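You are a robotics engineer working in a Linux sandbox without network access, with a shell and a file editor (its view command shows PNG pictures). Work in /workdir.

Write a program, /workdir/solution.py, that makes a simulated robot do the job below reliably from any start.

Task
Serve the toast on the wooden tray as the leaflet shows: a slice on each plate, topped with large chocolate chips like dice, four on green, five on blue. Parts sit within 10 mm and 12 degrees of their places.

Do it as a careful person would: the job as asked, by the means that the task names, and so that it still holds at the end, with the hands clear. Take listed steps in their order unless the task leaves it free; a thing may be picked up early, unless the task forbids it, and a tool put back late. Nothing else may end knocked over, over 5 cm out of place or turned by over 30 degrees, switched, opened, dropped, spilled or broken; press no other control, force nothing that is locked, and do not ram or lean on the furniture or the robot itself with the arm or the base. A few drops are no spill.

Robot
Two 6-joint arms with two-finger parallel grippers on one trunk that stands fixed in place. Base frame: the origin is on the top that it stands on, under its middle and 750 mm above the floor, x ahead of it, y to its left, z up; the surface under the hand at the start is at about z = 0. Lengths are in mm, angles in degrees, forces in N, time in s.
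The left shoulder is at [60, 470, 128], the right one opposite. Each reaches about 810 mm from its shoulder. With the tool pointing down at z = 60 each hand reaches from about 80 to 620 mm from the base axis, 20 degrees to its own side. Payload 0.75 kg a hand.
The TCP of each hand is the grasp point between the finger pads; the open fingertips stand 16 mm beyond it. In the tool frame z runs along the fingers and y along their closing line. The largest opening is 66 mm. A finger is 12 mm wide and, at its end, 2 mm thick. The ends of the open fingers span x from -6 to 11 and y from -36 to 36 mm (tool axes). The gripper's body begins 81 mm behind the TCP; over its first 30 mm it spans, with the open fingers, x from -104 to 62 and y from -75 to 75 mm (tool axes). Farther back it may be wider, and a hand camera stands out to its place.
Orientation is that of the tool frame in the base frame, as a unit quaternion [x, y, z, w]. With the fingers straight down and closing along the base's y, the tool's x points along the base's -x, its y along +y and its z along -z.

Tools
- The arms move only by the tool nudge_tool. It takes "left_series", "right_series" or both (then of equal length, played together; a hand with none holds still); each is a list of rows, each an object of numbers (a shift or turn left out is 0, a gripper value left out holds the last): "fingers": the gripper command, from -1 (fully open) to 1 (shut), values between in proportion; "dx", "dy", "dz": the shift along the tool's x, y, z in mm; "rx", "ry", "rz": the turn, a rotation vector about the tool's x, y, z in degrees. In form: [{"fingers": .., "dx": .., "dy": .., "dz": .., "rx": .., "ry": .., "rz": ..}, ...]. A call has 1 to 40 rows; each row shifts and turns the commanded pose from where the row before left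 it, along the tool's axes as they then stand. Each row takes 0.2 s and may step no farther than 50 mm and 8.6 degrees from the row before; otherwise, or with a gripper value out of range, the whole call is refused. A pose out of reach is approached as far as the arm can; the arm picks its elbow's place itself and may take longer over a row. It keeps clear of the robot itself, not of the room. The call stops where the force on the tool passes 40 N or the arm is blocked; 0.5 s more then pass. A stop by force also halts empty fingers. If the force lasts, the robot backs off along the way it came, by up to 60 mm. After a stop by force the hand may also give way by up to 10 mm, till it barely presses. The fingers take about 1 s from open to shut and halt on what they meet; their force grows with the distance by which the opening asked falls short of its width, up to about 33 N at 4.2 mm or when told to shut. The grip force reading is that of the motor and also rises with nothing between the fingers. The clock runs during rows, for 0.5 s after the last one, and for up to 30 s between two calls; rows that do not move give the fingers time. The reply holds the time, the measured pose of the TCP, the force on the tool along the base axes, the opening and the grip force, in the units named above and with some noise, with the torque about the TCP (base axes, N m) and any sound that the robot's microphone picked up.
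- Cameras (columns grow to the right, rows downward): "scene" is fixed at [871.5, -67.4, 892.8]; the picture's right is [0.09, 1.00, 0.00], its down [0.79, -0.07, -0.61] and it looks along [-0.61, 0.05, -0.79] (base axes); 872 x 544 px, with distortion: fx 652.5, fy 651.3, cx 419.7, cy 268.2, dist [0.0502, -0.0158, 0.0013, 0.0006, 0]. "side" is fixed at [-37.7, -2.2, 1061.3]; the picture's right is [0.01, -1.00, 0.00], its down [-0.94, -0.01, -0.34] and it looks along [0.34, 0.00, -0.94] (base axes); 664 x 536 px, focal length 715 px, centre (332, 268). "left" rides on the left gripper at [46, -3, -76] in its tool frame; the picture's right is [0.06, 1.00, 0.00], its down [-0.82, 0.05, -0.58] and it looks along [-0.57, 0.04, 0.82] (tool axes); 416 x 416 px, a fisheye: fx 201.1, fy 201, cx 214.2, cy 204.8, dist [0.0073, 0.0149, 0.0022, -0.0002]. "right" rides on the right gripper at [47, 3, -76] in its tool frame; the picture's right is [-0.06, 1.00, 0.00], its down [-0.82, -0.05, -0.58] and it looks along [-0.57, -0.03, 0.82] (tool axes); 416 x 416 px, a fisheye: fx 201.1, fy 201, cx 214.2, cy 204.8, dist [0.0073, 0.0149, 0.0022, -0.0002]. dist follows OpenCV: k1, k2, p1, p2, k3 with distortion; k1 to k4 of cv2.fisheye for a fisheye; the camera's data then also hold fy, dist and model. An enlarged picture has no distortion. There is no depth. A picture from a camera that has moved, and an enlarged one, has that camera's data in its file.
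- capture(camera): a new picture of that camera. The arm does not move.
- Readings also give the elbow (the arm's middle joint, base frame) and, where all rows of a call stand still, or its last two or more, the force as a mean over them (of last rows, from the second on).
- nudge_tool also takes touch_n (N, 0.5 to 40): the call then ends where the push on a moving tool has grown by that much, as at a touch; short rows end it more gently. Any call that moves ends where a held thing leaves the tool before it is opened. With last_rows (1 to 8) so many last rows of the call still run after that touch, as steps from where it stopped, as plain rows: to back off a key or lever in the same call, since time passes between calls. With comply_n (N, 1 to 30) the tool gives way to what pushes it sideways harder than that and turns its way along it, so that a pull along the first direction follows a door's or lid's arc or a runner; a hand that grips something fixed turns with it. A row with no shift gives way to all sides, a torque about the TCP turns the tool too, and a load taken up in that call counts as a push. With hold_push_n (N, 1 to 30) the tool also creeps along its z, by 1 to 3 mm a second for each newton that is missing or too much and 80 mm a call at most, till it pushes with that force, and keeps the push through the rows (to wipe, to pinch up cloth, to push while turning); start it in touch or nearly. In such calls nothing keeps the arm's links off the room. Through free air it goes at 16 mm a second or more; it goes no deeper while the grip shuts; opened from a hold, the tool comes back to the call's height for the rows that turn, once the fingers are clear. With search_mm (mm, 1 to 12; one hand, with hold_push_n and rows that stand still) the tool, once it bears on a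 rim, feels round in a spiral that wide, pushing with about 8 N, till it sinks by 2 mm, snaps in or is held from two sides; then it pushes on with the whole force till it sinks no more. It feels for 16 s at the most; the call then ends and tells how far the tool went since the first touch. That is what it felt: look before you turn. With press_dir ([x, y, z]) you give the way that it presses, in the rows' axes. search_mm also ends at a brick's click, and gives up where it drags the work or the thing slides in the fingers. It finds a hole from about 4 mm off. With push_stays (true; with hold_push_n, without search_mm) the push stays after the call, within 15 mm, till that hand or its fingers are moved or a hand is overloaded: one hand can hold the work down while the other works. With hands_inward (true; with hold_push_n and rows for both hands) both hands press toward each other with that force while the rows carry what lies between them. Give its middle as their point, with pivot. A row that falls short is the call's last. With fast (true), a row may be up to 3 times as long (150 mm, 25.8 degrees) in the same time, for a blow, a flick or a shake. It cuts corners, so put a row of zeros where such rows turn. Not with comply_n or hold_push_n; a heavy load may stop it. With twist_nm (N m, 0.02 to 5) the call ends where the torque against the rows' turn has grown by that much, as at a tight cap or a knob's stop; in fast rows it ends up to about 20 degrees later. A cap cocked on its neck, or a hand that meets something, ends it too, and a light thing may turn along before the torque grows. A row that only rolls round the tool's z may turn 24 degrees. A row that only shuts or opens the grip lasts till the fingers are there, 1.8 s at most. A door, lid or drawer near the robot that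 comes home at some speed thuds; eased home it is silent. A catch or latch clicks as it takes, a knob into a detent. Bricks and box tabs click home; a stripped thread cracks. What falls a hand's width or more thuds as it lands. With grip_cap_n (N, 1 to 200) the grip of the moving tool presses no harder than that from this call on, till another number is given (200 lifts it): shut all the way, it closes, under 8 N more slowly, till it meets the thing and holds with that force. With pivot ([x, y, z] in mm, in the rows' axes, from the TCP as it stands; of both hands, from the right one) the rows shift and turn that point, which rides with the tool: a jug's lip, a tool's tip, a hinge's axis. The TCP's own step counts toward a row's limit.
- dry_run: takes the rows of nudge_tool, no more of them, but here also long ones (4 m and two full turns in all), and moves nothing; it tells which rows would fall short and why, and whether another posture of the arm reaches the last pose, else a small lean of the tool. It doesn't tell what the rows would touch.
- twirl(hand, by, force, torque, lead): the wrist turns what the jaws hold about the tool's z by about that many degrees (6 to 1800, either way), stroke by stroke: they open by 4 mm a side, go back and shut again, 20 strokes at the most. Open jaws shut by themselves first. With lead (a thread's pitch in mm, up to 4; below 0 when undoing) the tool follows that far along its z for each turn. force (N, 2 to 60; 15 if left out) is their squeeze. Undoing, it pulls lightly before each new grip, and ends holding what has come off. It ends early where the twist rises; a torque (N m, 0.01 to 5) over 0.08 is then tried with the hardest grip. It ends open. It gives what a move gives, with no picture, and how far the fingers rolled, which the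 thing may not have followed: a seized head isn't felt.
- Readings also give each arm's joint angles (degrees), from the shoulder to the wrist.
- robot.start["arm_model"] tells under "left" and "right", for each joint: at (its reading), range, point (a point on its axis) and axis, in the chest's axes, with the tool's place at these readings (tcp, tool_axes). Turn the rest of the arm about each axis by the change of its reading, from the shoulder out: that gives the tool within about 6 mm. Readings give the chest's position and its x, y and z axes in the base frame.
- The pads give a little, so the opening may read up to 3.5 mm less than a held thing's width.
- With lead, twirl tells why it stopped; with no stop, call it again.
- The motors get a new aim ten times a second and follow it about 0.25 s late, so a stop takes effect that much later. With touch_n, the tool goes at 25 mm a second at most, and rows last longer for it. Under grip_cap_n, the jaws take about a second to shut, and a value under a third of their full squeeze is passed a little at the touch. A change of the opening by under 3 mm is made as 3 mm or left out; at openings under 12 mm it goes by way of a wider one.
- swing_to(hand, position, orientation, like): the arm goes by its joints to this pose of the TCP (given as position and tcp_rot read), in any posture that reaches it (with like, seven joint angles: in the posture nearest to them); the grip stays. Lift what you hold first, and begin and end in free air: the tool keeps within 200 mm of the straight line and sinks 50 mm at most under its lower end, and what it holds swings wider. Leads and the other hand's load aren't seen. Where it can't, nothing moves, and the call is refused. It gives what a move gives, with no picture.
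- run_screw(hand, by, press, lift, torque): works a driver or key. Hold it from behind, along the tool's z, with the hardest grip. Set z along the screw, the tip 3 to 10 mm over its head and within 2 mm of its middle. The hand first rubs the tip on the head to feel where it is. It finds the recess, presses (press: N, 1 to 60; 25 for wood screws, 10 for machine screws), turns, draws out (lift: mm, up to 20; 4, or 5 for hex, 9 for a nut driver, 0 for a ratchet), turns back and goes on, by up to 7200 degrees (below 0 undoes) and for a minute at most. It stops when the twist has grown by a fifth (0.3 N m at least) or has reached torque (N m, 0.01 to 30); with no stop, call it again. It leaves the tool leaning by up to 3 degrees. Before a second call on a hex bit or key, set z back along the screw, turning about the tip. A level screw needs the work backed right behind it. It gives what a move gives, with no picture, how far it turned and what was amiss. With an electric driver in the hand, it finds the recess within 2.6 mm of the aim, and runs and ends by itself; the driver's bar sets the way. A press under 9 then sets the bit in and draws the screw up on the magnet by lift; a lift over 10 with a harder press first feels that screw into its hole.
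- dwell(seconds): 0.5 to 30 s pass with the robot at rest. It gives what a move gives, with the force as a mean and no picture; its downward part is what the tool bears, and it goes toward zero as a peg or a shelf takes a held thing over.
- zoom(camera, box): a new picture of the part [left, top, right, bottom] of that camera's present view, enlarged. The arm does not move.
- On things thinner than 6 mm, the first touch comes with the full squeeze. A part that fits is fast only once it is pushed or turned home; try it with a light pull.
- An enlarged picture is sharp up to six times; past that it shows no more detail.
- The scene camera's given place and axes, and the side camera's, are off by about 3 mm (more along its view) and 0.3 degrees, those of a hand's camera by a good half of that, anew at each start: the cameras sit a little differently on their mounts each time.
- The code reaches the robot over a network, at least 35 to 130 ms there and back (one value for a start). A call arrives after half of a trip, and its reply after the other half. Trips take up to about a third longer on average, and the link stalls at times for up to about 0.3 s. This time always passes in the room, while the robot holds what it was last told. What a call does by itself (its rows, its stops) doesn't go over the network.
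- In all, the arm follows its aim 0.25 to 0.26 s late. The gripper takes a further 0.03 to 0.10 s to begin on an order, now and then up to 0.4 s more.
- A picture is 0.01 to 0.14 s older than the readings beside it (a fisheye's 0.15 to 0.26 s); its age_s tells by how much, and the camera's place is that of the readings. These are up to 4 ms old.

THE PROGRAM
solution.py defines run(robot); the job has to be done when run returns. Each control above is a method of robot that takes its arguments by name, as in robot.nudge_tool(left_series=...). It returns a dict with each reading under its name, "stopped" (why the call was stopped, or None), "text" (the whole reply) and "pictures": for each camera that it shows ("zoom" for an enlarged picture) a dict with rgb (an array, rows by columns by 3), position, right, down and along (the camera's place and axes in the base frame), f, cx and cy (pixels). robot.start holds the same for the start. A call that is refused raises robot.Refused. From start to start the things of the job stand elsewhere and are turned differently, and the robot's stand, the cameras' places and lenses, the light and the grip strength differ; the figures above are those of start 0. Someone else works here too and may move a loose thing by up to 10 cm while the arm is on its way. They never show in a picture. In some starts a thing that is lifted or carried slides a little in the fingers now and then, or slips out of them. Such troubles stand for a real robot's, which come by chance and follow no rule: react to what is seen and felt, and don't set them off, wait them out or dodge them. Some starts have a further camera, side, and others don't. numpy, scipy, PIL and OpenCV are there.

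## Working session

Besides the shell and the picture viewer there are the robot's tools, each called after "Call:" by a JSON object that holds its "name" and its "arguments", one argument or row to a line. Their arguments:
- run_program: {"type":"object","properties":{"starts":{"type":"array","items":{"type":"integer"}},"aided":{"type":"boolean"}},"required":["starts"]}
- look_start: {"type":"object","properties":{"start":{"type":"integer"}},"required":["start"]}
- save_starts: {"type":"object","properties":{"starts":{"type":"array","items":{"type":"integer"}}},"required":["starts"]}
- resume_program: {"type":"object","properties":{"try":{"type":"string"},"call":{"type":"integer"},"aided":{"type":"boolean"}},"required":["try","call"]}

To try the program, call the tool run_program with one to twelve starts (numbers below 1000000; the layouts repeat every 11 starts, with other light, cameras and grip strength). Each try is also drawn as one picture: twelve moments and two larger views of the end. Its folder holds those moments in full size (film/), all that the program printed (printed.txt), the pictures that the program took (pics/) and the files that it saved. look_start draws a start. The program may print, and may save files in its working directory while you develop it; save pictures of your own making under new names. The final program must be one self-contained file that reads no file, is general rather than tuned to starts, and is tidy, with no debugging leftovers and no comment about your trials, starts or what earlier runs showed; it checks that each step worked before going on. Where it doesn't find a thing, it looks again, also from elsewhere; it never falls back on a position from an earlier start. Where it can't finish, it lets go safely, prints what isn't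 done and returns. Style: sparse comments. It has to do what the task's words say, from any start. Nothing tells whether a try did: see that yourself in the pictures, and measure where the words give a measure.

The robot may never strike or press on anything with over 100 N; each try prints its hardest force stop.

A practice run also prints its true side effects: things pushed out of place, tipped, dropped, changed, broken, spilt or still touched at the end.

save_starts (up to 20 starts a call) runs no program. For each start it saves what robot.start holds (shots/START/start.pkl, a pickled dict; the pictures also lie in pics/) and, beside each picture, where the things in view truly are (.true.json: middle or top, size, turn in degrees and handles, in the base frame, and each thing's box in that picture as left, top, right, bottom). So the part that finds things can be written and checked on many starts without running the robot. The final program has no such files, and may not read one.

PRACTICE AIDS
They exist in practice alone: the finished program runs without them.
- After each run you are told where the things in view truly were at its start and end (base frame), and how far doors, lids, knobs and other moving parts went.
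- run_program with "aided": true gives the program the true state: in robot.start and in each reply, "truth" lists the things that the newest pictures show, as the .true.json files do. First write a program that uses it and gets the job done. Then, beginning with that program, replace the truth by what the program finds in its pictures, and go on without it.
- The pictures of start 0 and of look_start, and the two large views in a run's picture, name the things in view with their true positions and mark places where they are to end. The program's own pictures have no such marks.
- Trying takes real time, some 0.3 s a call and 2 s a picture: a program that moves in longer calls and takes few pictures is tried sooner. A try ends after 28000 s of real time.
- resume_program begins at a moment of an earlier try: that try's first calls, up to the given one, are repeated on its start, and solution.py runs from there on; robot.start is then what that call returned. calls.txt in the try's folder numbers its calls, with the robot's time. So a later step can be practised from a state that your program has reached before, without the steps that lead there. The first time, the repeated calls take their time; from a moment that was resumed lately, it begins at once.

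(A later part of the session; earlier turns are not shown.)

```bash
cd /workdir && cat src/70_job.py
```

```text
# The job

# For the left hand; the right one mirrors them.
REST = ((300, 440, 300), -70, 0)
LOOKOUTS = [((240, 250, 330), -70, 0), ((200, 200, 330), -25, 32), ((330, 360, 330), -20, 0),
            ((90, 230, 330), -85, 0), ((350, 200, 300), -45, 15)]
# Where the hand stands to look at a thing, in its own axes.
OVERHEAD, SIDELONG = (-25, 0, -100), [(-36, -90, -70), (45, 0, -80), (-36, 90, -70)]
TOLERANCE, TURN_TOLERANCE = 10.0, 12.0
ATTEMPTS = 10

# A way to pick or place: how easy it is, tool poses in free air before and after, and its terms.
Option = collections.namedtuple('Option', 'ease before after terms angle', defaults=[0])
Goal = collections.namedtuple('Goal', 'text miss limit step')
Plan = collections.namedtuple('Plan', 'merit arm pick place', defaults=(0.0, None, None, None))


def best(plans):
    return max(plans, key=lambda plan: plan.merit, default=Plan())


class Hands(Scene):
    """Moving, looking and holding, whatever the thing."""

    def go(self, arm, pose, opening=None):
        arm.sync()
        load = arm.load.corners(inv(arm.at()) @ arm.load.at()) if arm.load else None
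        room = Room(self, arm, max(arm.opening, opening or 0), load=load)
        path = room.route(arm.at(), pose, 16 if arm.load else 26)
        if path is None:
            raise Trouble(f'the {arm.side} arm has no clear way')
        arm.follow(path, opening)

    def station(self, spot, arms=None):
        (x, y, z), heading, lean = spot
        for arm in sorted(arms or self.arms, key=lambda arm: arm.sign * arm.at()[1, 3]):
            pose = aimed((x, y * arm.sign, z), heading * arm.sign, lean)
            if not arm.load and norm(untwist(inv(pose) @ arm.at())) > 25:
                self.go(arm, pose, FULLY_OPEN)

    def tour(self):
        """What all cameras show from one lookout after another."""
        for count, spot in enumerate(LOOKOUTS):
            with contextlib.suppress(Trouble):
                self.station(spot)
            # Till the leaflet is found, there is no telling what it hides from behind.
            fixed = [c for c in self.fixed if self.leaflet.known or count > 2 or not c.opposite()]
            yield zip(*map(self.look, fixed + [arm.camera for arm in self.arms]))

    def survey(self):
        """Look till every thing has been seen."""
        unseen = [t for t in self.things if t.parent is not self.rack and not t.held()]
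        needless = [self.leaflet] + [self.rack] * (not self.rack.filled())
        unseen = [t for t in unseen if not (t.known and t in needless)]
        for count, (views, verdicts) in enumerate(self.tour()):
            for thing in list(unseen):
                verdict = [seen.get(thing) for seen in verdicts]
                if not any(verdict) and False in verdict:
                    thing.known = False
                ready = not thing.known and (count or thing.rank < Rack.rank)
                groups = [views] + [[view] for view in views] * (count > 1 and not thing.handled)
                finds = (self.find(thing, group, 0.45 - 0.06 * count) for group in groups)
                if any(verdict) or ready and any(finds):
                    unseen.remove(thing)
            if not unseen:
                return
        missing = [thing.name for thing in unseen if not thing.known and thing not in needless]
        if missing:
            raise Trouble('not found: ' + ', '.join(missing))

    def confirm(self, camera, *needed):
        """Look for the needed things; where this camera cannot tell, the fixed ones decide."""
        view, seen = self.look(camera)
        sights = [seen]
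        if seen.get(self.tray) is False or any(seen.get(thing) is None for thing in needed):
            sights += [self.look(other)[1] for other in self.fixed]
        for thing in needed:
            if not next((s[thing] for s in sights if s.get(thing) is not None), thing.sure()):
                raise Trouble(f'the {thing.name} is not where it should be')
        return view

    def see(self, camera, *needed):
        """Look, and make sure that nothing has been moved."""
        before = {t: t.at() for t in self.things if t.known and not t.held()}
        view = self.confirm(camera, *needed)
        for thing, pose in before.items():
            if norm((thing.at() - pose)[:3, 3]) > 15:
                raise Trouble(f'the {thing.name} has moved')
        return view

    def inspect(self, arm, surface, offset=OVERHEAD):
        """Look at a thing and the chips on it from above."""
        arm.slide(up(arm.at(), max(0, 80 - arm.at()[2, 3])))
        room, middle = Room(self, arm, FULLY_OPEN), surface.at()[:3, 3]
        heading = bearing(middle - arm.base[:3, 3])
        poses = [(back(aimed(middle, heading + aside, lean) @ move(*offset), more),
                  0.98 ** (lean + more + abs(aside))) for aside, lean, more in
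                 itertools.product((0, -35, 35), (0, 10, 20, 30), (0, 35, 70))]
        self.go(arm, max(poses, key=lambda pair: room.ease(pair[0]) * pair[1])[0], FULLY_OPEN)
        view = self.confirm(arm.camera, surface)
        self.sight_chips(view, surface)
        return view

    def examine(self, arm, surface):
        """Tell from several views which chips lie on their sides, and which way they point."""
        sights = []
        for offset in (*SIDELONG, OVERHEAD):
            view = self.inspect(arm, surface, offset)
            into = inv(arm.camera.at()) @ surface.at()
            sights += [(chip, chip_misfits(view, into @ move(*chip)))
                       for chip in self.chips_in(view, surface)[0]]
        surface.toppled = []
        for chip in surface.chips:
            misfits = [misfit for other, misfit in sights if norm(other - chip) < 8]
            if len(misfits) > 1:
                misfit = np.sqrt(np.mean(misfits, 0))
                if misfit[0] - misfit.min() > 0.055:
                    surface.toppled.append((chip, bearing(surface.at() @ Chip.lies[misfit.argmin()][:, 2])))

    def transfer(self, arm, thing, picks, places):
        """The best pair of a pick and a place that clear ways lead to."""
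        def merit(pair):
            way = arm.joints(pair[0].after) - arm.joints(pair[1].before)
            return pair[0].ease * pair[1].ease * math.exp(-norm(way) / 600)

        pairs = [(a, b) for a in picks if a.ease for b in places if b.ease]
        pairs.sort(key=merit)
        for _ in range(10):
            if not pairs:
                break
            pick, place = pairs.pop()
            loaded = Room(self, arm, 15, without=[thing], load=thing.corners(inv(pick.terms)))
            if not arm.load and not Room(self, arm, FULLY_OPEN).route(arm.at(), pick.before, 40):
                pairs = [pair for pair in pairs if pair[0] is not pick]
            elif loaded.route(pick.after, place.before, 40):
                return Plan(merit((pick, place)), arm, pick, place)
        return Plan()

    def approach(self, thing, planner, opening):
        self.station(REST)
        plan = planner()
        if not plan.merit:
            raise Trouble(f'the {thing.name} cannot be reached')
        self.go(plan.arm, plan.pick.before, opening)
        return plan.arm, plan.pick.terms

    def pinch(self, arm, thing, widths, wide, closings):
        """Try one opening and force after another till the thing is held."""
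        for opening, force in closings:
            arm.fingers(opening, force)
            if arm.hold() > 0.7 and widths[0] < arm.opening < widths[1]:
                arm.load, thing.handled = thing, True
                return
            arm.fingers(wide)
        raise Trouble(f'the fingers missed the {thing.name}')

    def lift(self, arm, height):
        arm.slide(up(arm.at(), height), 8)
        if not arm.holding():
            raise Trouble(f'the {arm.load.name} has not come along')

    def carry(self, arm, places):
        """Take the load to the best of the places."""
        held = Option(1.0, arm.at(), arm.at(), inv(arm.load.at()) @ arm.at())
        plan = self.transfer(arm, arm.load, [held], places)
        if not plan.merit:
            raise Trouble(f'the {arm.load.name} cannot be brought to its place')
        self.go(arm, plan.place.before)
        if not arm.holding():
            raise Trouble(f'the {arm.load.name} has slipped out')
        return plan.place.terms

    def release(self, arm):
        """Open the fingers where they are; what they held has to be found anew."""
        arm.fingers(min(FULLY_OPEN, arm.opening + 14))
        if arm.load:
            arm.load.put(arm.load.at(), np.zeros(6))
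            arm.load.known, arm.load = False, None

    def withdraw(self, arm):
        """Get a hand away from the things after a step was broken off."""
        if (arm.hold() < 0.5 or not arm.load) and arm.opening < 17:
            self.release(arm)
        room = Room(self, arm, arm.opening)
        for distance, height in ((0 if arm.load else 30, 0), (0, 40), (0, 40)):
            pose = up(back(arm.at(), distance), height)
            if room.clearance(arm.angles()) > 60:
                break
            if joint_room(arm.joints(pose)) > -5:
                arm.slide(pose, 8)
            else:
                arm.follow([arm.angles() - [0, rise, 0, 0, 0, 0] for rise in range(1, 6)])

    def let_go(self, arm):
        """Set a load down on whatever is below it."""
        if arm.load:
            room = Room(self, arm, arm.opening, load=arm.load.corners(inv(arm.at()) @ arm.load.at()))
            poses = [up(arm.at(), -depth) for depth in range(0, 600, 3)]
            arm.slide(next(pose for pose in poses if room.clearance(arm.joints(pose)) < 3), 6)
            self.release(arm)
        self.withdraw(arm)


class Job(Hands):
    def __init__(self, robot):
        super().__init__(robot)
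        self.end = 0
        self.served = {}
        self.attempts = collections.Counter()
        self.accepted = set()

    def push(self, name, thing, goal, touches, opening):
        """Push a plate or its slice toward a pose, from the side where that gains most."""
        plate, toast = self.plates[name], self.served[name]
        tips = TIP + np.outer([-1, 1], [0, opening / 2, 0])

        def stroke(tool, way):
            return thing.at() @ move(*-5 * way) @ tool, goal() @ tool

        def plans():
            for arm in self.arms:
                room = Room(self, arm, opening, (GROUND, plate, thing))
                for touch, lean, roll in itertools.product(touches, (-20, 0, 12, 25, 40), (0, 180)):
                    tool, way = touch @ aimed((0, 0, 0), 0, lean, roll) @ move(*-TIP), touch[:3, 0]
                    start, end = stroke(tool, way)
                    gains = (apply(inv(thing.at()) @ end, tips) - apply(tool, tips)) @ way
                    ease = room.ease(start, end, up(start, 50)) * (1 - abs(lean - 10) / 60)
                    yield Plan(max(0, *gains) * ease ** 0.3, arm,
                               Option(ease, up(start, 50), None, (tool, way)))

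        arm, (tool, way) = self.approach(thing, lambda: best(plans()), opening)
        self.see(arm.camera, thing)
        start, end = stroke(tool, way)
        arm.arrive(up(start, 12), 1.5)
        arm.slide(up(start, 2), 6)
        arm.slide(end, 3)
        arm.slide(up(move(*-4 * thing.at()[:3, :3] @ way) @ arm.at(), 4), 6)
        pushed = thing.at() @ twist(0.7 * untwist(inv(thing.at()) @ goal())) @ inv(thing.at())
        for moved in {thing, toast}:
            moved.put(pushed @ moved.at(), moved.play, self.tray)
        self.inspect(arm, toast)

    # Plates

    def plate_place(self, name):
        return self.tray.at() @ Rz(self.end) @ move(PLATE_PLACES[name], 0, TRAY_FLOOR)

    def plate_miss(self, name):
        plate = self.plates[name]
        if not plate.known or plate.held():
            return math.inf
        off = inv(self.plate_place(name)) @ plate.at()
        return max(norm(off[:3, 3]) / TOLERANCE, tilt(off) / TURN_TOLERANCE)

    def plate_offset(self, name):
        return (self.plate_place(name) - self.plates[name].at())[:2, 3]

    def rim_options(self, arm, plate, pose, grip, shift=(0, 0)):
        room = Room(self, arm, RIM_OPENING, touching=(GROUND, plate), without=[plate])
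        options = []
        for heading in range(0, 360, 10):
            tool = pose @ Rz(heading) @ grip
            outside = up(back(tool, 45), 70)
            ease = room.ease(tool, move(*shift) @ tool, back(tool, 15), up(tool, 55), outside)
            options.append(Option(ease, outside, up(tool, 55), Rz(heading) @ grip))
        return options

    def plate_places(self, arm, name, grip):
        options = self.rim_options(arm, self.plates[name], self.plate_place(name), grip)
        return [option._replace(before=option.after) for option in options]

    def plan_plate(self, name, shift=(0, 0)):
        plate = self.plates[name]
        return best(self.transfer(arm, plate, self.rim_options(arm, plate, plate.at(), grip, shift),
                                  self.plate_places(arm, name, grip))
                    for arm in self.arms for grip in map(rim_grip, (90, -90)))

    def grip_plate(self, name, shift):
        plate = self.plates[name]
        arm, grip = self.approach(plate, lambda: self.plan_plate(name, shift), RIM_OPENING)
        self.see(arm.camera, plate)
        arm.slide(back(plate.at() @ grip, 40))
        arm.arrive(back(plate.at() @ grip, 24), 1.5)
        self.see(arm.camera, plate)
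        arm.slide(back(plate.at() @ grip, 17))
        arm.arrive(plate.at() @ grip, 3)
        self.pinch(arm, plate, (1, 8), RIM_OPENING, [(0, NO_CAP)])
        arm.grip = grip
        return arm

    def lift_plate(self, arm, plate):
        droop = about(apply(arm.at(), PINCH), 17 * unit(np.cross([0, 0, 1], arm.at()[:3, 2])))
        plate.put(droop @ plate.at(), [3, 3, 6, 4, 4, 0], arm)
        self.lift(arm, 55)
        self.see(arm.camera, plate)

    def bring_plate(self, arm, name):
        plate = self.plates[name]
        grip = self.carry(arm, self.plate_places(arm, name, arm.grip))
        for camera in self.fixed:
            self.see(camera)
        self.belief.loosen(plate.index, [3, 3, 3, 3, 3, 0])
        self.see(arm.camera, plate)
        droop = tilt(plate.at()) * unit(np.cross(plate.at()[:3, 2], [0, 0, 1]))
        level = about(apply(arm.at(), PINCH), droop) @ plate.at()
        slip = (level - arm.at() @ inv(grip))[:2, 3]
        tool = move(*at_most(4, slip) - slip) @ self.plate_place(name) @ grip
        arm.settle(up(tool, 45), 1.5)
        arm.arrive(up(tool, 2), 2)
        plate.put(self.plate_place(name), [5, 5, 1, 1, 1, 0], self.tray)

    def seat_plate(self, arm, name):
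        """Slide a plate that is gripped and stands on the tray to its place, and let go."""
        plate, arm.load = self.plates[name], None
        for left in (2, 1, 0):
            arm.settle(move(*self.plate_offset(name)) @ arm.at(), 1.2)
            arm.relax()
            arm.fingers(16)
            plate.put(self.plate_place(name), [5, 5, 0.5, 0.3, 0.3, 0], self.tray)
< truncated lines 322-394 >
...        entry, tool = (toast.at() @ pose for pose in scooping(grip, angle))
                ease = room.ease(entry, tool, back(entry, 70), up(tool, 60))
                ease *= math.cos(math.radians(wrap(4 * side) / 4)) ** 3
                if ease:
                    pick = Option(ease, back(entry, 70), up(tool, 60), grip, angle)
                    places = self.slice_places(arm, name, toast, grip)
                    plans.append(self.transfer(arm, toast, [pick], places))
        return best(plans)

    def pick_slice(self, name, slices):
        self.station(REST)
        plans = {toast: self.plan_slice(name, toast) for toast in slices}
        toast = max(plans, key=lambda t: plans[t].merit)
        arm, grip = self.approach(toast, lambda: plans[toast], SLICE_OPENING)
        entry, hold = scooping(grip, plans[toast].pick.angle)
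        # The fingers go in whole millimetres from where they stand, so they start from shut.
        arm.fingers(0, NO_CAP)
        arm.fingers(SLICE_OPENING)
        landmark = toast if toast.known else self.rack
        self.see(arm.camera, landmark)
        arm.arrive(back(toast.at() @ entry, 32), 2)
        self.see(arm.camera, landmark)
        arm.arrive(toast.at() @ entry, 1)
        arm.settle(toast.at() @ hold, 3)
        arm.fingers(SLICE_THICKNESS + 2)
        self.pinch(arm, toast, (8, 12.7), SLICE_OPENING, SOFT_CLOSINGS)
        toast.put(toast.at() @ hold @ inv(grip), [2, 2, 1, 2, 2, 2], arm)
        toast.known, self.served[name] = True, toast
        self.lift(arm, 60)

    def lay_slice(self, name):
        toast = self.served[name]
        arm = toast.parent
        self.swung(toast)
        for _ in range(3):
            # One that has swung may have to be laid askew, and pushed straight afterwards.
            grip, yaws = inv(toast.at()) @ arm.at(), range(-60, 61, 15)
            places = self.slice_places(arm, name, toast, grip, yaws)
            face, side, slope, yaw = self.carry(arm, places)
            toast.put(toast.at() @ Ry(face), np.zeros(6), arm)
            if not self.swung(toast):
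                break
        stood, *open_poses = [self.slice_place(name) @ Rz(yaw) @ pose
                              for pose in laying(inv(toast.at()) @ arm.at(), side, slope)]
        arm.arrive(up(stood, 3), 2)
        arm.fingers(22)
        arm.load = None
        toast.put(self.slice_place(name), toast.play, self.tray)
        arm.fingers(FULLY_OPEN)
        for pose in open_poses:
            arm.slide(pose, 6)
        self.inspect(arm, toast)

    def push_slice(self, name):
        """A slice is not pushed up the plate's slope, as the plate would give way instead."""
        toast, turned = self.served[name], self.slice_turn(name)
        slack = move(y=4) @ Rz(turned - np.clip(turned, -30, 30))
        lever = np.sign(turned) * np.clip(2 * abs(turned) - 8, 0, 17)
        self.push(name, toast, lambda: self.slice_place(name) @ slack,
                  [edge_touch(side, lever) for side in SIDES], PUSH_OPENING)

    def set_slice(self, name):
        toast = self.served.get(name)
        if self.laid(name):
            if abs(self.slice_turn(name)) < 45 or not self.plan_slice(name, toast).merit:
                return self.push_slice(name)
        if not toast or not toast.held():
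            self.pick_slice(name, [toast] if toast else self.rack.filled())
        self.lay_slice(name)

    def check_slices(self):
        for toast in self.served.values():
            self.examine(self.chip_arm(), toast)

    # Chips

    def chip_arm(self):
        """The arm by the dish, with the other one out of its way."""
        arm = min(self.arms, key=lambda arm: norm((arm.base - self.dish.at())[:3, 3]))
        self.station(REST, [self.other(arm)])
        return arm

    def chip_places(self, name, spot):
        """In the slice's frame: the place on the slice, and the same as measured from the tray."""
        planned = apply(inv(self.served[name].at()) @ self.plate_place(name), (*spot, SLICE_ON_PLATE))
        return np.array([(*spot, Slice.floor), (*planned[:2], Slice.floor)])

    def chip_place(self, name, spot):
        return self.chip_places(name, spot).mean(0)

    def chip_miss(self, name, spot):
        if self.slice_miss(name) == math.inf:
            return math.inf
        misses = [norm(chip - self.chip_places(name, spot)).max() for chip in self.served[name].chips]
        return min(misses, default=math.inf) / TOLERANCE

    def spare_chip(self, name, spot):
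        """A chip that holds no other place: one astray on a slice, or else the least tried."""
        spares = [(math.inf, None, None)]
        for surface in [*self.served.values(), self.dish, *self.plates.values(), self.tray, self.table]:
            taken = [self.chip_place(n, s) for n, toast in self.served.items() if toast is surface
                     for s in CHIP_PLACES[n] if (n, s) != (name, spot)]
            for chip in surface.chips:
                if all(norm(chip - place) > TOLERANCE for place in taken):
                    tries = sum(norm(chip - other) < 10 for other in surface.tried)
                    spares.append((0 if taken else tries, surface, chip))
        return min(spares, key=lambda spare: spare[0])

    def chip_options(self, arm, surface, point, grip, headings=range(0, 360, 15)):
        """The fingertips may brush what is served, though they had better not."""
        served = (self.tray, *self.plates.values(), *self.served.values())
        strict, room = (Room(self, arm, CHIP_OPENING, (GROUND, surface, *more)) for more in ((), served))
        others = [chip for chip in surface.chips if norm(chip - point) > 8]
        options = []
        for heading in headings:
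            tool = move(*apply(surface.at(), point)) @ Rz(heading) @ grip
            if ease := room.ease(up(tool, 5), up(tool, 45)):
                tips = apply(inv(surface.at()) @ tool, np.vstack(finger_pair(CHIP_OPENING, [5])))
                rise = max(surface.ground(tip[:2])[2] for tip in tips) - point[2]
                gap = min(8 - rise, strict.clearance(arm.joints(up(tool, 3))) - SAFE_GAP,
                          *(norm(tips - other).min() - 8 for other in others))
                options.append(Option(ease * math.exp(gap / 2.5 - 3.2), up(tool, 45), up(tool, 45),
                                      Rz(heading) @ grip))
        return options

    def plan_chip(self, source, target):
        plans = []
        for arm, lean in itertools.product(self.arms, (0, 12, 24, 36)):
            grip = chip_grip(lean)
            picks, places = (self.chip_options(arm, *spot, grip) for spot in (source, target))
            plan = self.transfer(arm, self.chip, picks, places)
            plans.append(plan._replace(merit=plan.merit * (1 - lean / 50) ** 2))
        return best(plans)

    def count_chips(self):
        """See where the chips are: one that has slipped out may lie on a slice."""
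        for surface in (*self.served.values(), self.dish):
            self.inspect(self.chip_arm(), surface)

    def hunt_chips(self):
        """Look for chips step by step, first closely and then all over the table."""
        yield
        for surface in (self.dish, *self.served.values(), *self.plates.values()):
            yield self.inspect(self.chip_arm(), surface)
        for views, _ in self.tour():
            for surface in (self.tray, self.table):
                yield self.sight_strays(views, surface)

    def pick_chip(self, name, spot):
        for _ in self.hunt_chips():
            tries, surface, chip = self.spare_chip(name, spot)
            if tries < 2:
                break
        if not surface:
            raise Trouble('no spare chip is to be seen')
        surface.tried.append(chip)
        self.chip_arm()
        target = self.served[name], self.chip_place(name, spot)
        self.grip_chip(surface, chip, self.plan_chip((surface, chip), target))

    def grip_chip(self, surface, chip, plan):
        if not plan.merit:
            raise Trouble('the chip cannot be reached')
        arm, grip = plan.arm, plan.pick.terms
        self.station(REST, [self.other(arm)])
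        self.go(arm, plan.pick.before, CHIP_OPENING)
        self.sight_chips(self.see(arm.camera, surface), surface)
        surface.chips.sort(key=lambda other: norm(other - chip))
        surface.toppled = []
        if not surface.chips or norm(surface.chips[0] - chip) > 12:
            raise Trouble('the chip is not where it was')
        foot = move(*apply(surface.at(), surface.chips.pop(0)))
        arm.arrive(up(foot @ grip, 14), 1.2)
        arm.slide(up(foot @ grip, 5))
        if arm.force[2] > 5:
            raise Trouble('the fingers have come down on something')
        arm.fingers(21)
        arm.lower(foot @ grip)
        self.pinch(arm, self.chip, (8, 19), 21, [(0, 6)])
        self.chip.put(foot, np.zeros(6), arm)
        arm.grip = plan.place.terms
        self.lift(arm, 45)

    def lay_chip(self, toast, point):
        arm = self.chip.parent
        grip = self.carry(arm, self.chip_options(arm, toast, point, arm.grip))
        self.see(arm.camera, toast)
        tool = move(*apply(toast.at(), point)) @ grip
        arm.arrive(up(tool, 9), 1.2)
        arm.slide(up(tool, 2), 6)
        arm.fingers(CHIP_OPENING)
        arm.load = None
        self.chip.put(tool, np.zeros(6))
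        self.inspect(arm, toast)

    def set_chip(self, name, spot):
        if not self.chip.held():
            self.pick_chip(name, spot)
        self.lay_chip(self.served[name], self.chip_place(name, spot))

    def plan_righting(self, toast, chip, heading):
        """Grip it leaning one way and let it go leaning the other, so that it falls on its foot."""
        plans = []
        for arm, roll in itertools.product(self.arms, (0, 180)):
            picks, places = [], []
            for lean in range(0, 50, 8):
                for options, way, headings in ((picks, -1, [heading]), (places, 1, range(0, 360, 15))):
                    grip = move(2 * way + 1) @ waist_grip(way * lean, roll)
                    options += [option._replace(ease=option.ease ** 0.5 * math.exp(lean / 15))
                                for option in self.chip_options(arm, toast, chip, grip, headings)]
            plans.append(self.transfer(arm, self.chip, picks, places))
        return best(plans)

    def right_chip(self, toast, chip, heading):
        if not self.chip.held():
            self.station(REST)
            self.grip_chip(toast, chip, self.plan_righting(toast, chip, heading))
        self.lay_chip(toast, chip)

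    # The whole

    def end_merit(self, end):
        """How well the arms can serve with the tray taken this way round; its ends are alike."""
        self.end = end
        standing = {name: plate.rest for name, plate in self.plates.items()}
        merits = []
        for name, plate in self.plates.items():
            merits.append(self.plan_plate(name).merit)
            plate.rest = self.plate_place(name) @ inv(plate.at()) @ plate.rest
        merits += [best(self.plan_slice(name, t) for t in self.rack.slices).merit for name in standing]
        for name, plate in self.plates.items():
            plate.rest = standing[name]
        as_pictured = self.plate_place('green')[0, 1] > 0.7
        return min(merits) * (3 if as_pictured else 1)

    def goals(self):
        """What is to be done, in the leaflet's order."""
        for name in PLATE_PLACES:
            yield Goal(f'{name} plate on the tray', self.plate_miss(name), 0.35,
                       functools.partial(self.set_plate, name))
        for name in PLATE_PLACES:
            yield Goal(f'slice on the {name} plate', self.slice_miss(name), 0.55,
                       functools.partial(self.set_slice, name))
        for name, spots in CHIP_PLACES.items():
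            for number, spot in enumerate(spots, 1):
                yield Goal(f'chip {number} on {name}', self.chip_miss(name, spot), 0.6,
                           functools.partial(self.set_chip, name, spot))
        for name, toast in self.served.items():
            for chip, heading in toast.toppled:
                yield Goal(f'chips upright on {name}', math.inf, 0,
                           functools.partial(self.right_chip, toast, chip, heading))

    def next_goal(self):
        """A part is held to well under the tolerance at first, and less strictly with each attempt."""
        for goal in self.goals():
            limit, attempts = 0.68 if goal.text in self.accepted else goal.limit, self.attempts[goal.text]
            if goal.miss > (min(0.9, limit + 0.1 * max(1, attempts)) if attempts < ATTEMPTS else 2):
                self.accepted.discard(goal.text)
                return goal
            self.accepted.add(goal.text)
        return None

    def prepare(self):
        for arm in self.arms:
            self.sight_fingers(self.view(arm.camera))
        self.survey()
        blue, green = sorted(self.plates.values(), key=lambda plate: np.median(plate.hues))
        self.plates = {'green': green, 'blue': blue}
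        for name, plate in self.plates.items():
            plate.name = name + ' plate'
        self.station(REST)
        for camera in self.fixed:
            self.look(camera)
        self.end = max((0, 180), key=self.end_merit)

    def attempt(self, text, step):
        try:
            step()
            return True
        except (Trouble, self.robot.Refused) as trouble:
            print(f'{text}: {trouble}; looking again')
        for arm in self.arms:
            with contextlib.suppress(Trouble):
                self.withdraw(arm)
        self.survey()
        return False

    def insist(self, text, step):
        if not any(self.attempt(text, step) for _ in range(3)):
            raise Trouble(f'no success with: {text}')

    def work(self):
        goal = self.next_goal()
        while goal:
            self.attempts[goal.text] += 1
            if self.attempts[goal.text] > ATTEMPTS:
                raise Trouble(f'no success with: {goal.text}')
            smooth = self.attempt(goal.text, goal.step)
            if not any(arm.load for arm in self.arms):
                if self.chip.handled and not smooth:
                    self.insist('count of the chips', self.count_chips)
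                goal = self.next_goal()

    def serve(self):
        self.prepare()
        while self.next_goal():
            self.work()
            self.insist('last check', self.check_slices)


def run(robot):
    job = Job(robot)
    try:
        job.serve()
    except (Trouble, robot.Refused) as trouble:
        print(f'Stopped: {trouble}')
    for arm in job.arms:
        with contextlib.suppress(Trouble, robot.Refused):
            job.let_go(arm)
            job.station(REST, [arm])
    undone = [goal.text for goal in job.goals() if goal.miss > 1]
    print('Not done: ' + ', '.join(undone) if undone else 'The toast is served.')
```

```bash
cd /workdir && sed -n 318,398p src/70_job.py; cat src/65_grips.py
```

```text
            arm.settle(move(*self.plate_offset(name)) @ arm.at(), 1.2)
            arm.relax()
            arm.fingers(16)
            plate.put(self.plate_place(name), [5, 5, 0.5, 0.3, 0.3, 0], self.tray)
            self.see(arm.camera)
            if not left or norm(self.plate_offset(name)) < 3:
                break
            arm.fingers(0, NO_CAP)
            arm.hold()
        arm.slide(up(back(arm.at(), 2), 4), opening=28)
        arm.slide(back(arm.at(), 40), 8)
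        arm.slide(up(arm.at(), 60))
        self.see(arm.camera, plate)

    def push_plate(self, name):
        plate = self.plates[name]
        self.push(name, plate, lambda: move(*self.plate_offset(name)) @ plate.at(),
                  [rim_touch(heading) for heading in range(0, 360, 15)], FULLY_OPEN)

    def set_plate(self, name):
        plate = self.plates[name]
        if self.laid(name) and self.plate_miss(name) < 3:
            return self.push_plate(name)
        nearby = self.plate_miss(name) < (6 if self.laid(name) else 2)
        arm = plate.parent
        if not plate.held():
            arm = self.grip_plate(name, self.plate_offset(name) * nearby)
            if not nearby:
                self.lift_plate(arm, plate)
        if not nearby:
            self.bring_plate(arm, name)
        self.seat_plate(arm, name)

    # Slices

    def slice_place(self, name):
        """The middle of the plate as it stands, a little toward its place on the tray."""
        off = -self.plate_offset(name)
        return move(*off - at_most(3, 0.4 * off), SLICE_ON_PLATE) @ self.plate_place(name)

    def laid(self, name):
        toast = self.served.get(name)
        return toast and not toast.held() and norm((toast.at() - self.slice_place(name))[:3, 3]) < 65

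    def slice_turn(self, name):
        return bearing(inv(self.plate_place(name)) @ self.served[name].at()[:, 0])

    def slice_miss(self, name):
        toast = self.served.get(name)
        if not toast or not toast.known or toast.held():
            return math.inf
        off = untwist(inv(up(self.plate_place(name), SLICE_ON_PLATE)) @ toast.at())
        on_plate = norm((toast.at() - self.plates[name].at())[:2, 3])
        return max(norm(off[:3]) / TOLERANCE, on_plate / TOLERANCE, norm(off[3:]) / TURN_TOLERANCE)

    def slice_places(self, arm, name, toast, grip, yaws=(0,)):
        narrow, wide = (Room(self, arm, opening, (GROUND, self.plates[name]), [toast])
                        for opening in (15, FULLY_OPEN))
        options = []
        for face, side, slope, yaw in itertools.product((0, 180), SIDES, (37, 45, 53), yaws):
            if Rz(side)[:, 1] @ Ry(face) @ grip[:, 2] < -0.64:
                stood, *open_poses = [self.slice_place(name) @ Rz(yaw) @ pose
                                      for pose in laying(Ry(face) @ grip, side, slope)]
                ease = min(narrow.ease(stood, up(stood, 40)), wide.ease(stood, *open_poses))
                ease *= (1.3 - slope / 100) / (1 + yaw ** 2 / 10)
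                options.append(Option(ease, up(stood, 40), None, (face, side, slope, yaw)))
        return options

    def plan_slice(self, name, toast):
        """A slice that has fallen may lie with an edge raised, and is then scooped up there."""
        angles = (25, 32, 39) * (tilt(toast.at()) < 40)
        plans = []
        for arm in self.arms:
            room = Room(self, arm, SLICE_OPENING, without=[toast])
            for side, roll, angle in itertools.product(range(-180, 180, 15), (0, 180), (0, *angles)):
                grip = face_grip(side, roll)
                entry, tool = (toast.at() @ pose for pose in scooping(grip, angle))
                ease = room.ease(entry, tool, back(entry, 70), up(tool, 60))
                ease *= math.cos(math.radians(wrap(4 * side) / 4)) ** 3
                if ease:
                    pick = Option(ease, back(entry, 70), up(tool, 60), grip, angle)


# Grips: tool poses in the frame of what is gripped

RIM_OPENING = 18.0
PUSH_OPENING = 34.0
CHIP_OPENING = 25.0
SLICE_OPENING = 30.0
FACE_OVERLAP = 22.0
SIDES = (0, 90, 180, 270)
# A last step of 2 mm is made as 3 mm. That holds toast lightly, and the motor adds no squeeze.
SOFT_CLOSINGS = [(SLICE_THICKNESS + 0.04, NO_CAP)]
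SOFT_CLOSINGS += [(SLICE_THICKNESS - squeeze, 1) for squeeze in (0.7, 1.7, 2.7)]


def aimed(position, heading, lean=0.0, roll=0.0):
    """A tool pose that points down, leaning toward a heading."""
    return move(*position) @ Rz(heading) @ Ry(180 - lean) @ Rz(roll)


def up(pose, height):
    return move(z=height) @ pose


def back(pose, distance):
    return pose @ move(z=-distance)


def about(point, spin):
    return move(*point) @ twist(np.r_[0, 0, 0, spin]) @ move(*-point)


def rim_grip(roll):
    """One finger under a plate's rim and one on it."""
    return aimed((-PLATE_RADIUS, 0, PLATE_RIM), 0, 45) @ move(-4.5, 0, 14) @ Rz(roll) @ move(*-TIP)


def chip_grip(lean):
    return aimed((0, 0, 0.5 + lean / 24), 0, lean) @ move(-lean / 8) @ move(*-TIP)


def waist_grip(lean, roll):
    """Across the foot of a chip that lies on its side, pointing along x."""
    return aimed((0, 0, 7.5), 0, lean, roll) @ move(z=5.5) @ move(*-TIP)


def to_edge(way):
    """A pose in a slice's frame, moved along its y to the slice's edge."""
    steps = [way @ move(y=r) for r in np.arange(70, 0, -0.5)]
    return next((pose for pose in steps if within(SLICE_OUTLINE, pose[:, 3])), way)


def face_grip(side, roll):
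    """A finger on each face of a slice, coming from its round end (side 0) or from beside it."""
    edge = to_edge(move(y=15) @ Rz(-side))
    return edge @ move(y=-FACE_OVERLAP) @ Rx(90) @ Rz(roll) @ move(*-TIP)


def scooping(grip, angle):
    """Where the open fingers meet a slice, and where they hold it, tipped up by that angle."""
    along, under = grip[:3, 2], [0, 0, -SLICE_THICKNESS / 2]
    spin = angle * np.cross([0, 0, 1], along)
    foot = along * (SLICE_OUTLINE @ along[:2]).max() + under
    edge = apply(grip, TIP) - FACE_OVERLAP * along + under
    entry = back(up(grip, 5), 9) if angle else grip
    return about(edge, spin) @ entry, about(foot, spin) @ grip


def edge_touch(side, lever):
    """Where two fingertips stand to push a slice's edge along x."""
    way = move(y=-6) @ Rz(side) @ move(lever)
    a, b = (to_edge(way @ move(x=s * PUSH_OPENING / 2))[:3, 3] for s in (-1, 1))
    return move(*(a + b) / 2) @ Rz(bearing(b - a) - 90) @ move(-8, 0, 1)


def rim_touch(heading):
    """The same for a plate's rim, with the fingers wide open and just above the tray's wall."""
    return Rz(heading) @ move(-math.sqrt(PLATE_RADIUS ** 2 - FULLY_OPEN ** 2 / 4) - 4.5, 0, 14.5)


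def laying(grip, side, slope):
    """Tool poses that lay a slice down at the origin, from its round end (side 0) or another side.

    It is stood on its far edge. The open lower finger then lets the near edge down, turned so
    steep that it does not drag the slice as it leaves. The plate's slope lets the slice slide a
    little toward its round end.
    """
    near = Rz(side)[:3, 1]
    axis, under = np.cross(near, [0, 0, 1]), [0, 0, -SLICE_THICKNESS / 2]
    tip = apply(grip, TIP) * [1, 1, 0]
    foot = near * (SLICE_OUTLINE @ near[:2]).min() + under
    edge = to_edge(move(*tip) @ Rz(bearing(near) - 90))[:3, 3]
    opened = up(grip, (FULLY_OPEN - SLICE_THICKNESS) / 2)

    def propping(angle, steepness, overlap):
        return (about(foot, angle * axis) @ about(edge + under, (steepness - angle) * axis)
                @ move(*edge - tip - overlap * near) @ opened)

    steep = propping(17, 77, 13)
    poses = [about(foot, slope * axis) @ grip, propping(slope - 17, 62, 16), steep,
             move(*22 * near) @ steep]
    return [move(y=-4.5 - 4.5 * near[1]) @ pose for pose in poses]
```

```bash
cd /workdir && cat dev/noside.py; cat dev/hooks.py; cat dev/talk.py
```

```text
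_init_noside = Scene.__init__
def _noside(s, robot):
    _init_noside(s, robot); s.fixed = [c for c in s.fixed if c.name != 'side']
Scene.__init__ = _noside


# ---- development hooks
import faulthandler, pickle, traceback
np.set_printoptions(precision=1, suppress=True, linewidth=220)
_plain_run = run
class _Recorder:
    def __init__(s, robot):
        s.robot, s.start, s.Refused, s.log, s.truth, s.t, s.n = robot, robot.start, robot.Refused, [], robot.start.get('truth'), 0, 0
    def __getattr__(s, name):
        def call(**kw):
            if len(s.log) > 2500: raise RuntimeError('too many calls')
            try: r = getattr(s.robot, name)(**kw)
            except s.robot.Refused as e:
                print('REFUSED', name, e); s.log.append((name, kw, e.args)); raise
            d = {k: v for k, v in r.items() if k != 'pictures'}
            d['pictures'] = {c: {k: v for k, v in p.items() if k != 'rgb'} for c, p in (r.get('pictures') or {}).items()}
            s.log.append((name, kw, d)); s.t = r.get('time_s', s.t)
            if d['pictures']: s.truth = r.get('truth'); s.n += 1
            else: s.last = r
            if r.get('stopped'): print('STOPPED', len(s.log), r['stopped'])
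            for line in r['text'].split('\n'):
                if 'sound' in line.lower() or 'heard' in line.lower(): print('SOUND', len(s.log), line)
            return r
        return call
def true_of(robot, key, near):
    c = [t for t in (robot.truth or []) if key in t['name']]
    return min(c, key=lambda t: norm(np.array(t['centre']) - near)) if c else None
def tell(scene, thing, note=''):
    T = thing.at(); c = apply(T, (thing.hulls[0].min(0) + thing.hulls[0].max(0)) / 2); t = true_of(scene.robot, {'rack': 'stand'}.get(thing.name, thing.name), c)
    s = f'[{len(scene.robot.log)} p{scene.robot.n} {scene.robot.t:.0f}s] {note} {thing.name} {c} yaw {bearing(T[:, 0]):.0f} tilt {tilt(T):.0f}'
    if t: s += f" | true {t['centre']} yaw {t['yaw']} tilt {t['tilt']} z {t['foot_top_z']}"
    print(s)
def run(robot):
    faulthandler.dump_traceback_later(2400, exit=True)
    rec = _Recorder(robot)
    try: _plain_run(rec)
    except Exception as e: print('CRASH', repr(e), [f'{f.name}:{f.lineno}' for f in traceback.extract_tb(e.__traceback__)[-5:]])
    finally:
        faulthandler.cancel_dump_traceback_later()
        print('calls', len(rec.log), 'pics', rec.n, 'time', rec.t)
        if 'JOB' not in globals():
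            with open('log.pkl', 'wb') as f: pickle.dump(dict(start=robot.start, log=rec.log), f)


SPY = 0
_diag = open('diag.txt' if 'JOB' not in globals() else '/tmp/diag.txt', 'w')
def note(*a, **k): print(*a, **k, file=_diag, flush=True)


def _wrap(cls, name, before=None, after=None):
    f = getattr(cls, name)
    def g(s, *a, **k):
        if before: before(s, *a, **k)
        r = f(s, *a, **k)
        if after: after(s, r, *a, **k)
        return r
    setattr(cls, name, g)
def _at(s): return f'[{len(s.robot.log)} p{s.robot.n}]'
def _true(s, key, name, spot=(0, 0)):
    place = s.plate_place(name); tr = true_of(s.robot, 'tray', np.zeros(3)); t = true_of(s.robot, key, apply(place, (*spot, 15)))
    if not tr or not t: return ''
    yaw = tr['yaw'] + 180 * (abs(wrap(tr['yaw'] - bearing(place[:, 0]))) > 90)
    p = apply(inv(move(*tr['centre'][:2]) @ Rz(yaw) @ move(PLATE_PLACES[name] + spot[0], spot[1])), t['centre'])
    return f"T {p[:2]} z{t['foot_top_z'][0]:.0f}-{t['foot_top_z'][1]:.0f} y{wrap(t['yaw'] - yaw):.0f} t{t['tilt']}"
def _looked(s, r, cam):
    bad = [t.name for t, v in r[1].items() if v is False and not t.held()]
    if bad: note(_at(s), cam.name, 'misses', bad)
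_wrap(Scene, 'look', after=_looked)
_wrap(Scene, 'refit', after=lambda s, r, v, t, fit, *a: r is not fit and note(_at(s), 'refit', t.name, f'{fit.support:.2f}->{r.support:.2f}'))
_wrap(Hands, 'pinch', after=lambda s, r, arm, t, *a, **k: note(f'{arm.side[0]} op {arm.opening}/{arm.squeeze}', end=' '))
_wrap(Hands, 'carry', after=lambda s, r, arm, p: note(f'-> {arm.opening}/{arm.squeeze} h{wrap(bearing(arm.at()[:, 2]) - bearing(s.plate_place("blue")[:, 0])):.0f} l{180 - tilt(arm.at()):.0f}', end=' '))
_wrap(Job, 'set_plate', after=lambda s, r, n: note(_at(s), n, (inv(s.plate_place(n)) @ s.plates[n].at())[:3, 3], _true(s, n, n)))
def _seen(s, r, cam, *needed):
    if cam.parent and not cam.parent.load and 14 < cam.parent.opening < 17.5 and not needed:
        n = min(s.plates, key=lambda n: norm(s.plates[n].at()[:3, 3] - apply(cam.parent.at(), (0, 0, 80))))
        note('open', -s.plate_offset(n), _true(s, n, n), end=' ')
_wrap(Hands, 'see', after=_seen)
_wrap(Job, 'set_slice', after=lambda s, r, n: note(_at(s), 'slice', untwist(inv(up(s.plate_place(n), SLICE_ON_PLATE)) @ s.served[n].at()), _true(s, 'slice', n, (0, 2.7))))
def _chip(s, r, n, spot):
    c = min(s.served[n].chips, key=lambda c: norm(c - s.chip_place(n, spot)), default=np.zeros(3))
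    note(_at(s), 'chip', f'm{s.chip_miss(n, spot):.2f}', apply(inv(s.plate_place(n)) @ s.served[n].at(), c)[:2] - spot, _true(s, 'chip', n, spot))
_wrap(Job, 'set_chip', after=_chip)

import pickle
_exam = []
def _inspected(s, view, arm, surface, *a):
    if a and 'JOB' not in globals():
        t = true_of(s.robot, 'slice', surface.at()[:3, 3]); into = inv(arm.camera.at()) @ surface.at()
        off = (apply(surface.at(), (0, 2.7, 0)) - t['centre']) * [1, 1, 0] if t else 0
        _exam.append(dict(pic=view.lens, into=into, white=arm.camera.white, n=len(_exam) // 4, S=surface.at(), chips=[(c, true_of(s.robot, 'chip', apply(surface.at(), c) - off)) for c in s.chips_in(view, surface)[0]]))
        with open('exam.pkl', 'wb') as f: pickle.dump(_exam, f)
_wrap(Hands, 'inspect', after=_inspected)
_wrap(Hands, 'examine', after=lambda s, r, arm, t: note(_at(s), 'examine', [(c[:2].round(), round(h)) for c, h in t.toppled], 'true', [(c[:2].round(), u['tilt']) for c, u in _exam[-1]['chips'] if u and u['tilt'] > 10]))
_wrap(Job, 'right_chip', after=lambda s, r, t, c, h: note(_at(s), 'righted', (true_of(s.robot, 'chip', apply(t.at(), c)) or {}).get('tilt'), min(t.chips, key=lambda o: norm(o - c)) - c))

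_lay = Job.lay_slice
def _lay_slice(s, name):
    arm = s.served[name].parent; order = arm.order; out = []
    def spy(rows, **k):
        r = order(rows, **k)
        if arm.at()[2, 3] < 150 and norm((arm.at() - s.slice_place(name))[:2, 3]) < 90:
            s.robot.capture(camera='scene'); P = s.slice_place(name)[:3, 3]; H = Rz(-bearing(arm.at()[:, 2]))
            H = Rz(-bearing(s.slice_place(name)[:, 0]) - 90 * round((bearing(arm.at()[:, 2]) - bearing(s.slice_place(name)[:, 0])) / 90))
            t, p = true_of(s.robot, 'slice', P), true_of(s.robot, name, P)
            if t and p: out.append(f"   {arm.opening:.0f} tip {apply(H, apply(arm.at(), TIP) - P).round()} c {apply(H, t['centre'] - P).round()} t{min(t['tilt'], 180 - t['tilt'])} foot {t['foot_top_z'][0]} pl {apply(H, p['centre'] - P)[:2].round()}")
        return r
    arm.order = spy
    try: _lay(s, name)
    finally: del arm.order; note('\n' + '\n'.join(out))
if SPY: Job.lay_slice = _lay_slice

_wrap(Job, 'attempt', after=lambda s, r, text, step: r or note(_at(s), 'TROUBLE', text))
_jobs = []
_wrap(Job, 'prepare', before=lambda s: _jobs.append(s))
_run0 = run
def run(robot):
    _run0(robot)
    s = _jobs[0]; th = {}
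    for c in s.fixed + [a.camera for a in s.arms]:
        robot.capture(camera=c.name)
        for t in robot.truth or []: th[t['name'], tuple(t['centre'])] = t
    th = list(th.values()); get = lambda k, p: min((t for t in th if k in t['name']), key=lambda t: norm(np.subtract(t['centre'], p)))
    if not th: return
    tr = get('tray', 0); yaw = tr['yaw'] + 180 * (abs(wrap(tr['yaw'] - bearing(s.plate_place('blue')[:, 0]))) > 90); out = []
    for n, u in PLATE_PLACES.items():
        P = move(*tr['centre'][:2]) @ Rz(yaw) @ move(u); p = get(n, 0); t = get('slice', apply(P, (0, 0, 23)))
        ty = t['yaw'] + 180 * (t['tilt'] > 90); S = move(*t['centre'][:2]) @ Rz(ty) @ move(y=-2.7)
        cs = [(get('chip', apply(S, (*q, 35))), q) for q in CHIP_PLACES[n]]
        d = lambda t, T, q=(0, 0): norm(apply(inv(T), t['centre'])[:2] - q)
        out.append(f"plate {d(p, P):.1f} slice {d(t, P, (0, 2.7)):.1f}/{d(p, S):.1f} y{wrap(ty - yaw):.0f} z{t['centre'][2]:.0f} chips {max(d(c, P, q) for c, q in cs):.1f}/{max(d(c, S, q) for c, q in cs):.1f} t{max(c['tilt'] for c, q in cs)}")
    print('END', ' | '.join(out))

def _swung(s, r, t):
    u = true_of(s.robot, 'slice', t.at()[:3, 3])
    note(f"S{int(r)} e{norm(apply(t.at(), (0, 2.4, 0)) - u['centre']):.0f}" if u else f'S{int(r)}', end=' ')
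_wrap(Scene, 'swung', after=_swung)
```

```bash
cd /workdir && cat dev/lays.py; ls runs | tail -50 | tr '\n' ' '; timeout 300 python3 dev/lays.py 060 063 2>&1 | tail -60
```

```text
"""laying statistics from aided logs"""
exec(open('/workdir/dev/load.py').read())
R=[]
for f in sorted(sum((glob.glob(f'/workdir/runs/{p}*/log.pkl') for p in sys.argv[1].split(',')),[])):
    L=pickle.load(open(f,'rb'))['log']; last={}; pend=None; T={}
    for i,(n,k,r) in enumerate(L):
        if not isinstance(r,dict): continue
        if r.get('pictures') and r.get('truth'):
            T=r['truth']
            get=lambda key,p:min((t for t in T if key in t['name']),key=lambda t:norm(np.subtract(t['centre'],p)),default=None)
            if pend:
                side,tool,sl,pl,tr,j=pend; s2,p2=get('slice',pl['centre']),get(pl['name'],0); pend=None
                if not s2 or not p2: continue
                ax=tr['yaw']+90*round((bearing(np.subtract(pl['centre'],sl['centre']))-tr['yaw'])/90); H=Rz(-ax)
                kind='side' if abs(wrap(2*(ax-tr['yaw'])))<90 else 'end '
                F=max(norm(x[2][side+'_wrist_force']) for x in L[j:j+5] if isinstance(x[2],dict))
                R.append((kind,abs(wrap(bearing(tool[:,2])-ax)),f"{f.split('/')[-2].replace('_start','/')} {side[0]} h{wrap(bearing(tool[:,2])-ax):.0f} t{min(sl['tilt'],180-sl['tilt'])} pl{apply(H,np.subtract(p2['centre'],pl['centre']))[:2].round()} sl{apply(H,np.subtract(s2['centre'],p2['centre']))[:2].round()} y{wrap(2*(s2['yaw']-tr['yaw']))/2:.0f} F{F:.0f}".replace('.','')))
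        if n=='nudge_tool':
            for side in('left','right'):
                rows=k.get(side+'_series')
                if rows and abs(rows[0].get('fingers',9)-(1-44/66))<1e-6 and len(rows)==2 and T:
                    tool=move(*r[side+'_position']); tool[:3,:3]=Rotation.from_quat(r[side+'_tcp_rot']).as_matrix()
                    sl=get('slice',tool[:3,3]); pl=sl and get('plate',sl['centre']); tr=get('tray',0)
                    if sl and pl and tr: pend=(side,tool,sl,pl,tr,i)
R.sort()
for kind in('side','end '):
    print(kind); X=[r[2] for r in R if r[0]==kind]
    for i in range(0,len(X),3): print(' | '.join(X[i:i+3]))
057_start66 057_start67 057_start68 057_start71 057_start75 058_start65 058_start66 058_start67 058_start75 058_start76 059_start77 059_start78 059_start79 059_start80 059_start81 059_start82 059_start83 059_start84 059_start85 059_start86 059_start87 060_start82 060_start84 060_start88 060_start89 060_start90 060_start91 060_start96 060_start98 061_start187 061_start34 061_start40 061_start83 061_start84 062_start26 062_start66 062_start83 062_start84 063_start107 063_start167 063_start187 063_start84 063_start92 063_start93 063_start94 063_start96 063_start97 063_start99 spots_48a.pkl spots_48b.pkl side
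060/88 l h174 t38 pl[0 0] sl[-7  3] y5 F5 | 060/98 l h-175 t37 pl[-1  0] sl[-6 -2] y1 F4 | 060/88 l h176 t37 pl[-1  0] sl[-8 -4] y-8 F3
060/98 l h177 t46 pl[0 0] sl[-7  3] y6 F8
end 
060/89 l h-124 t44 pl[0 0] sl[8 1] y11 F5 | 060/89 l h-151 t54 pl[-1 -0] sl[6 1] y1 F5 | 060/90 l h158 t45 pl[-4 -0] sl[ 3 -1] y-2 F5
060/91 l h159 t53 pl[-2  0] sl[ 5 -0] y-1 F5 | 060/82 l h161 t37 pl[-2  0] sl[9 0] y0 F5 | 060/82 l h-176 t36 pl[0 0] sl[6 2] y5 F5
060/91 l h-178 t53 pl[-1 -1] sl[1 3] y5 F6 | 060/90 l h178 t45 pl[-1 -1] sl[ 8 -1] y-1 F6
```

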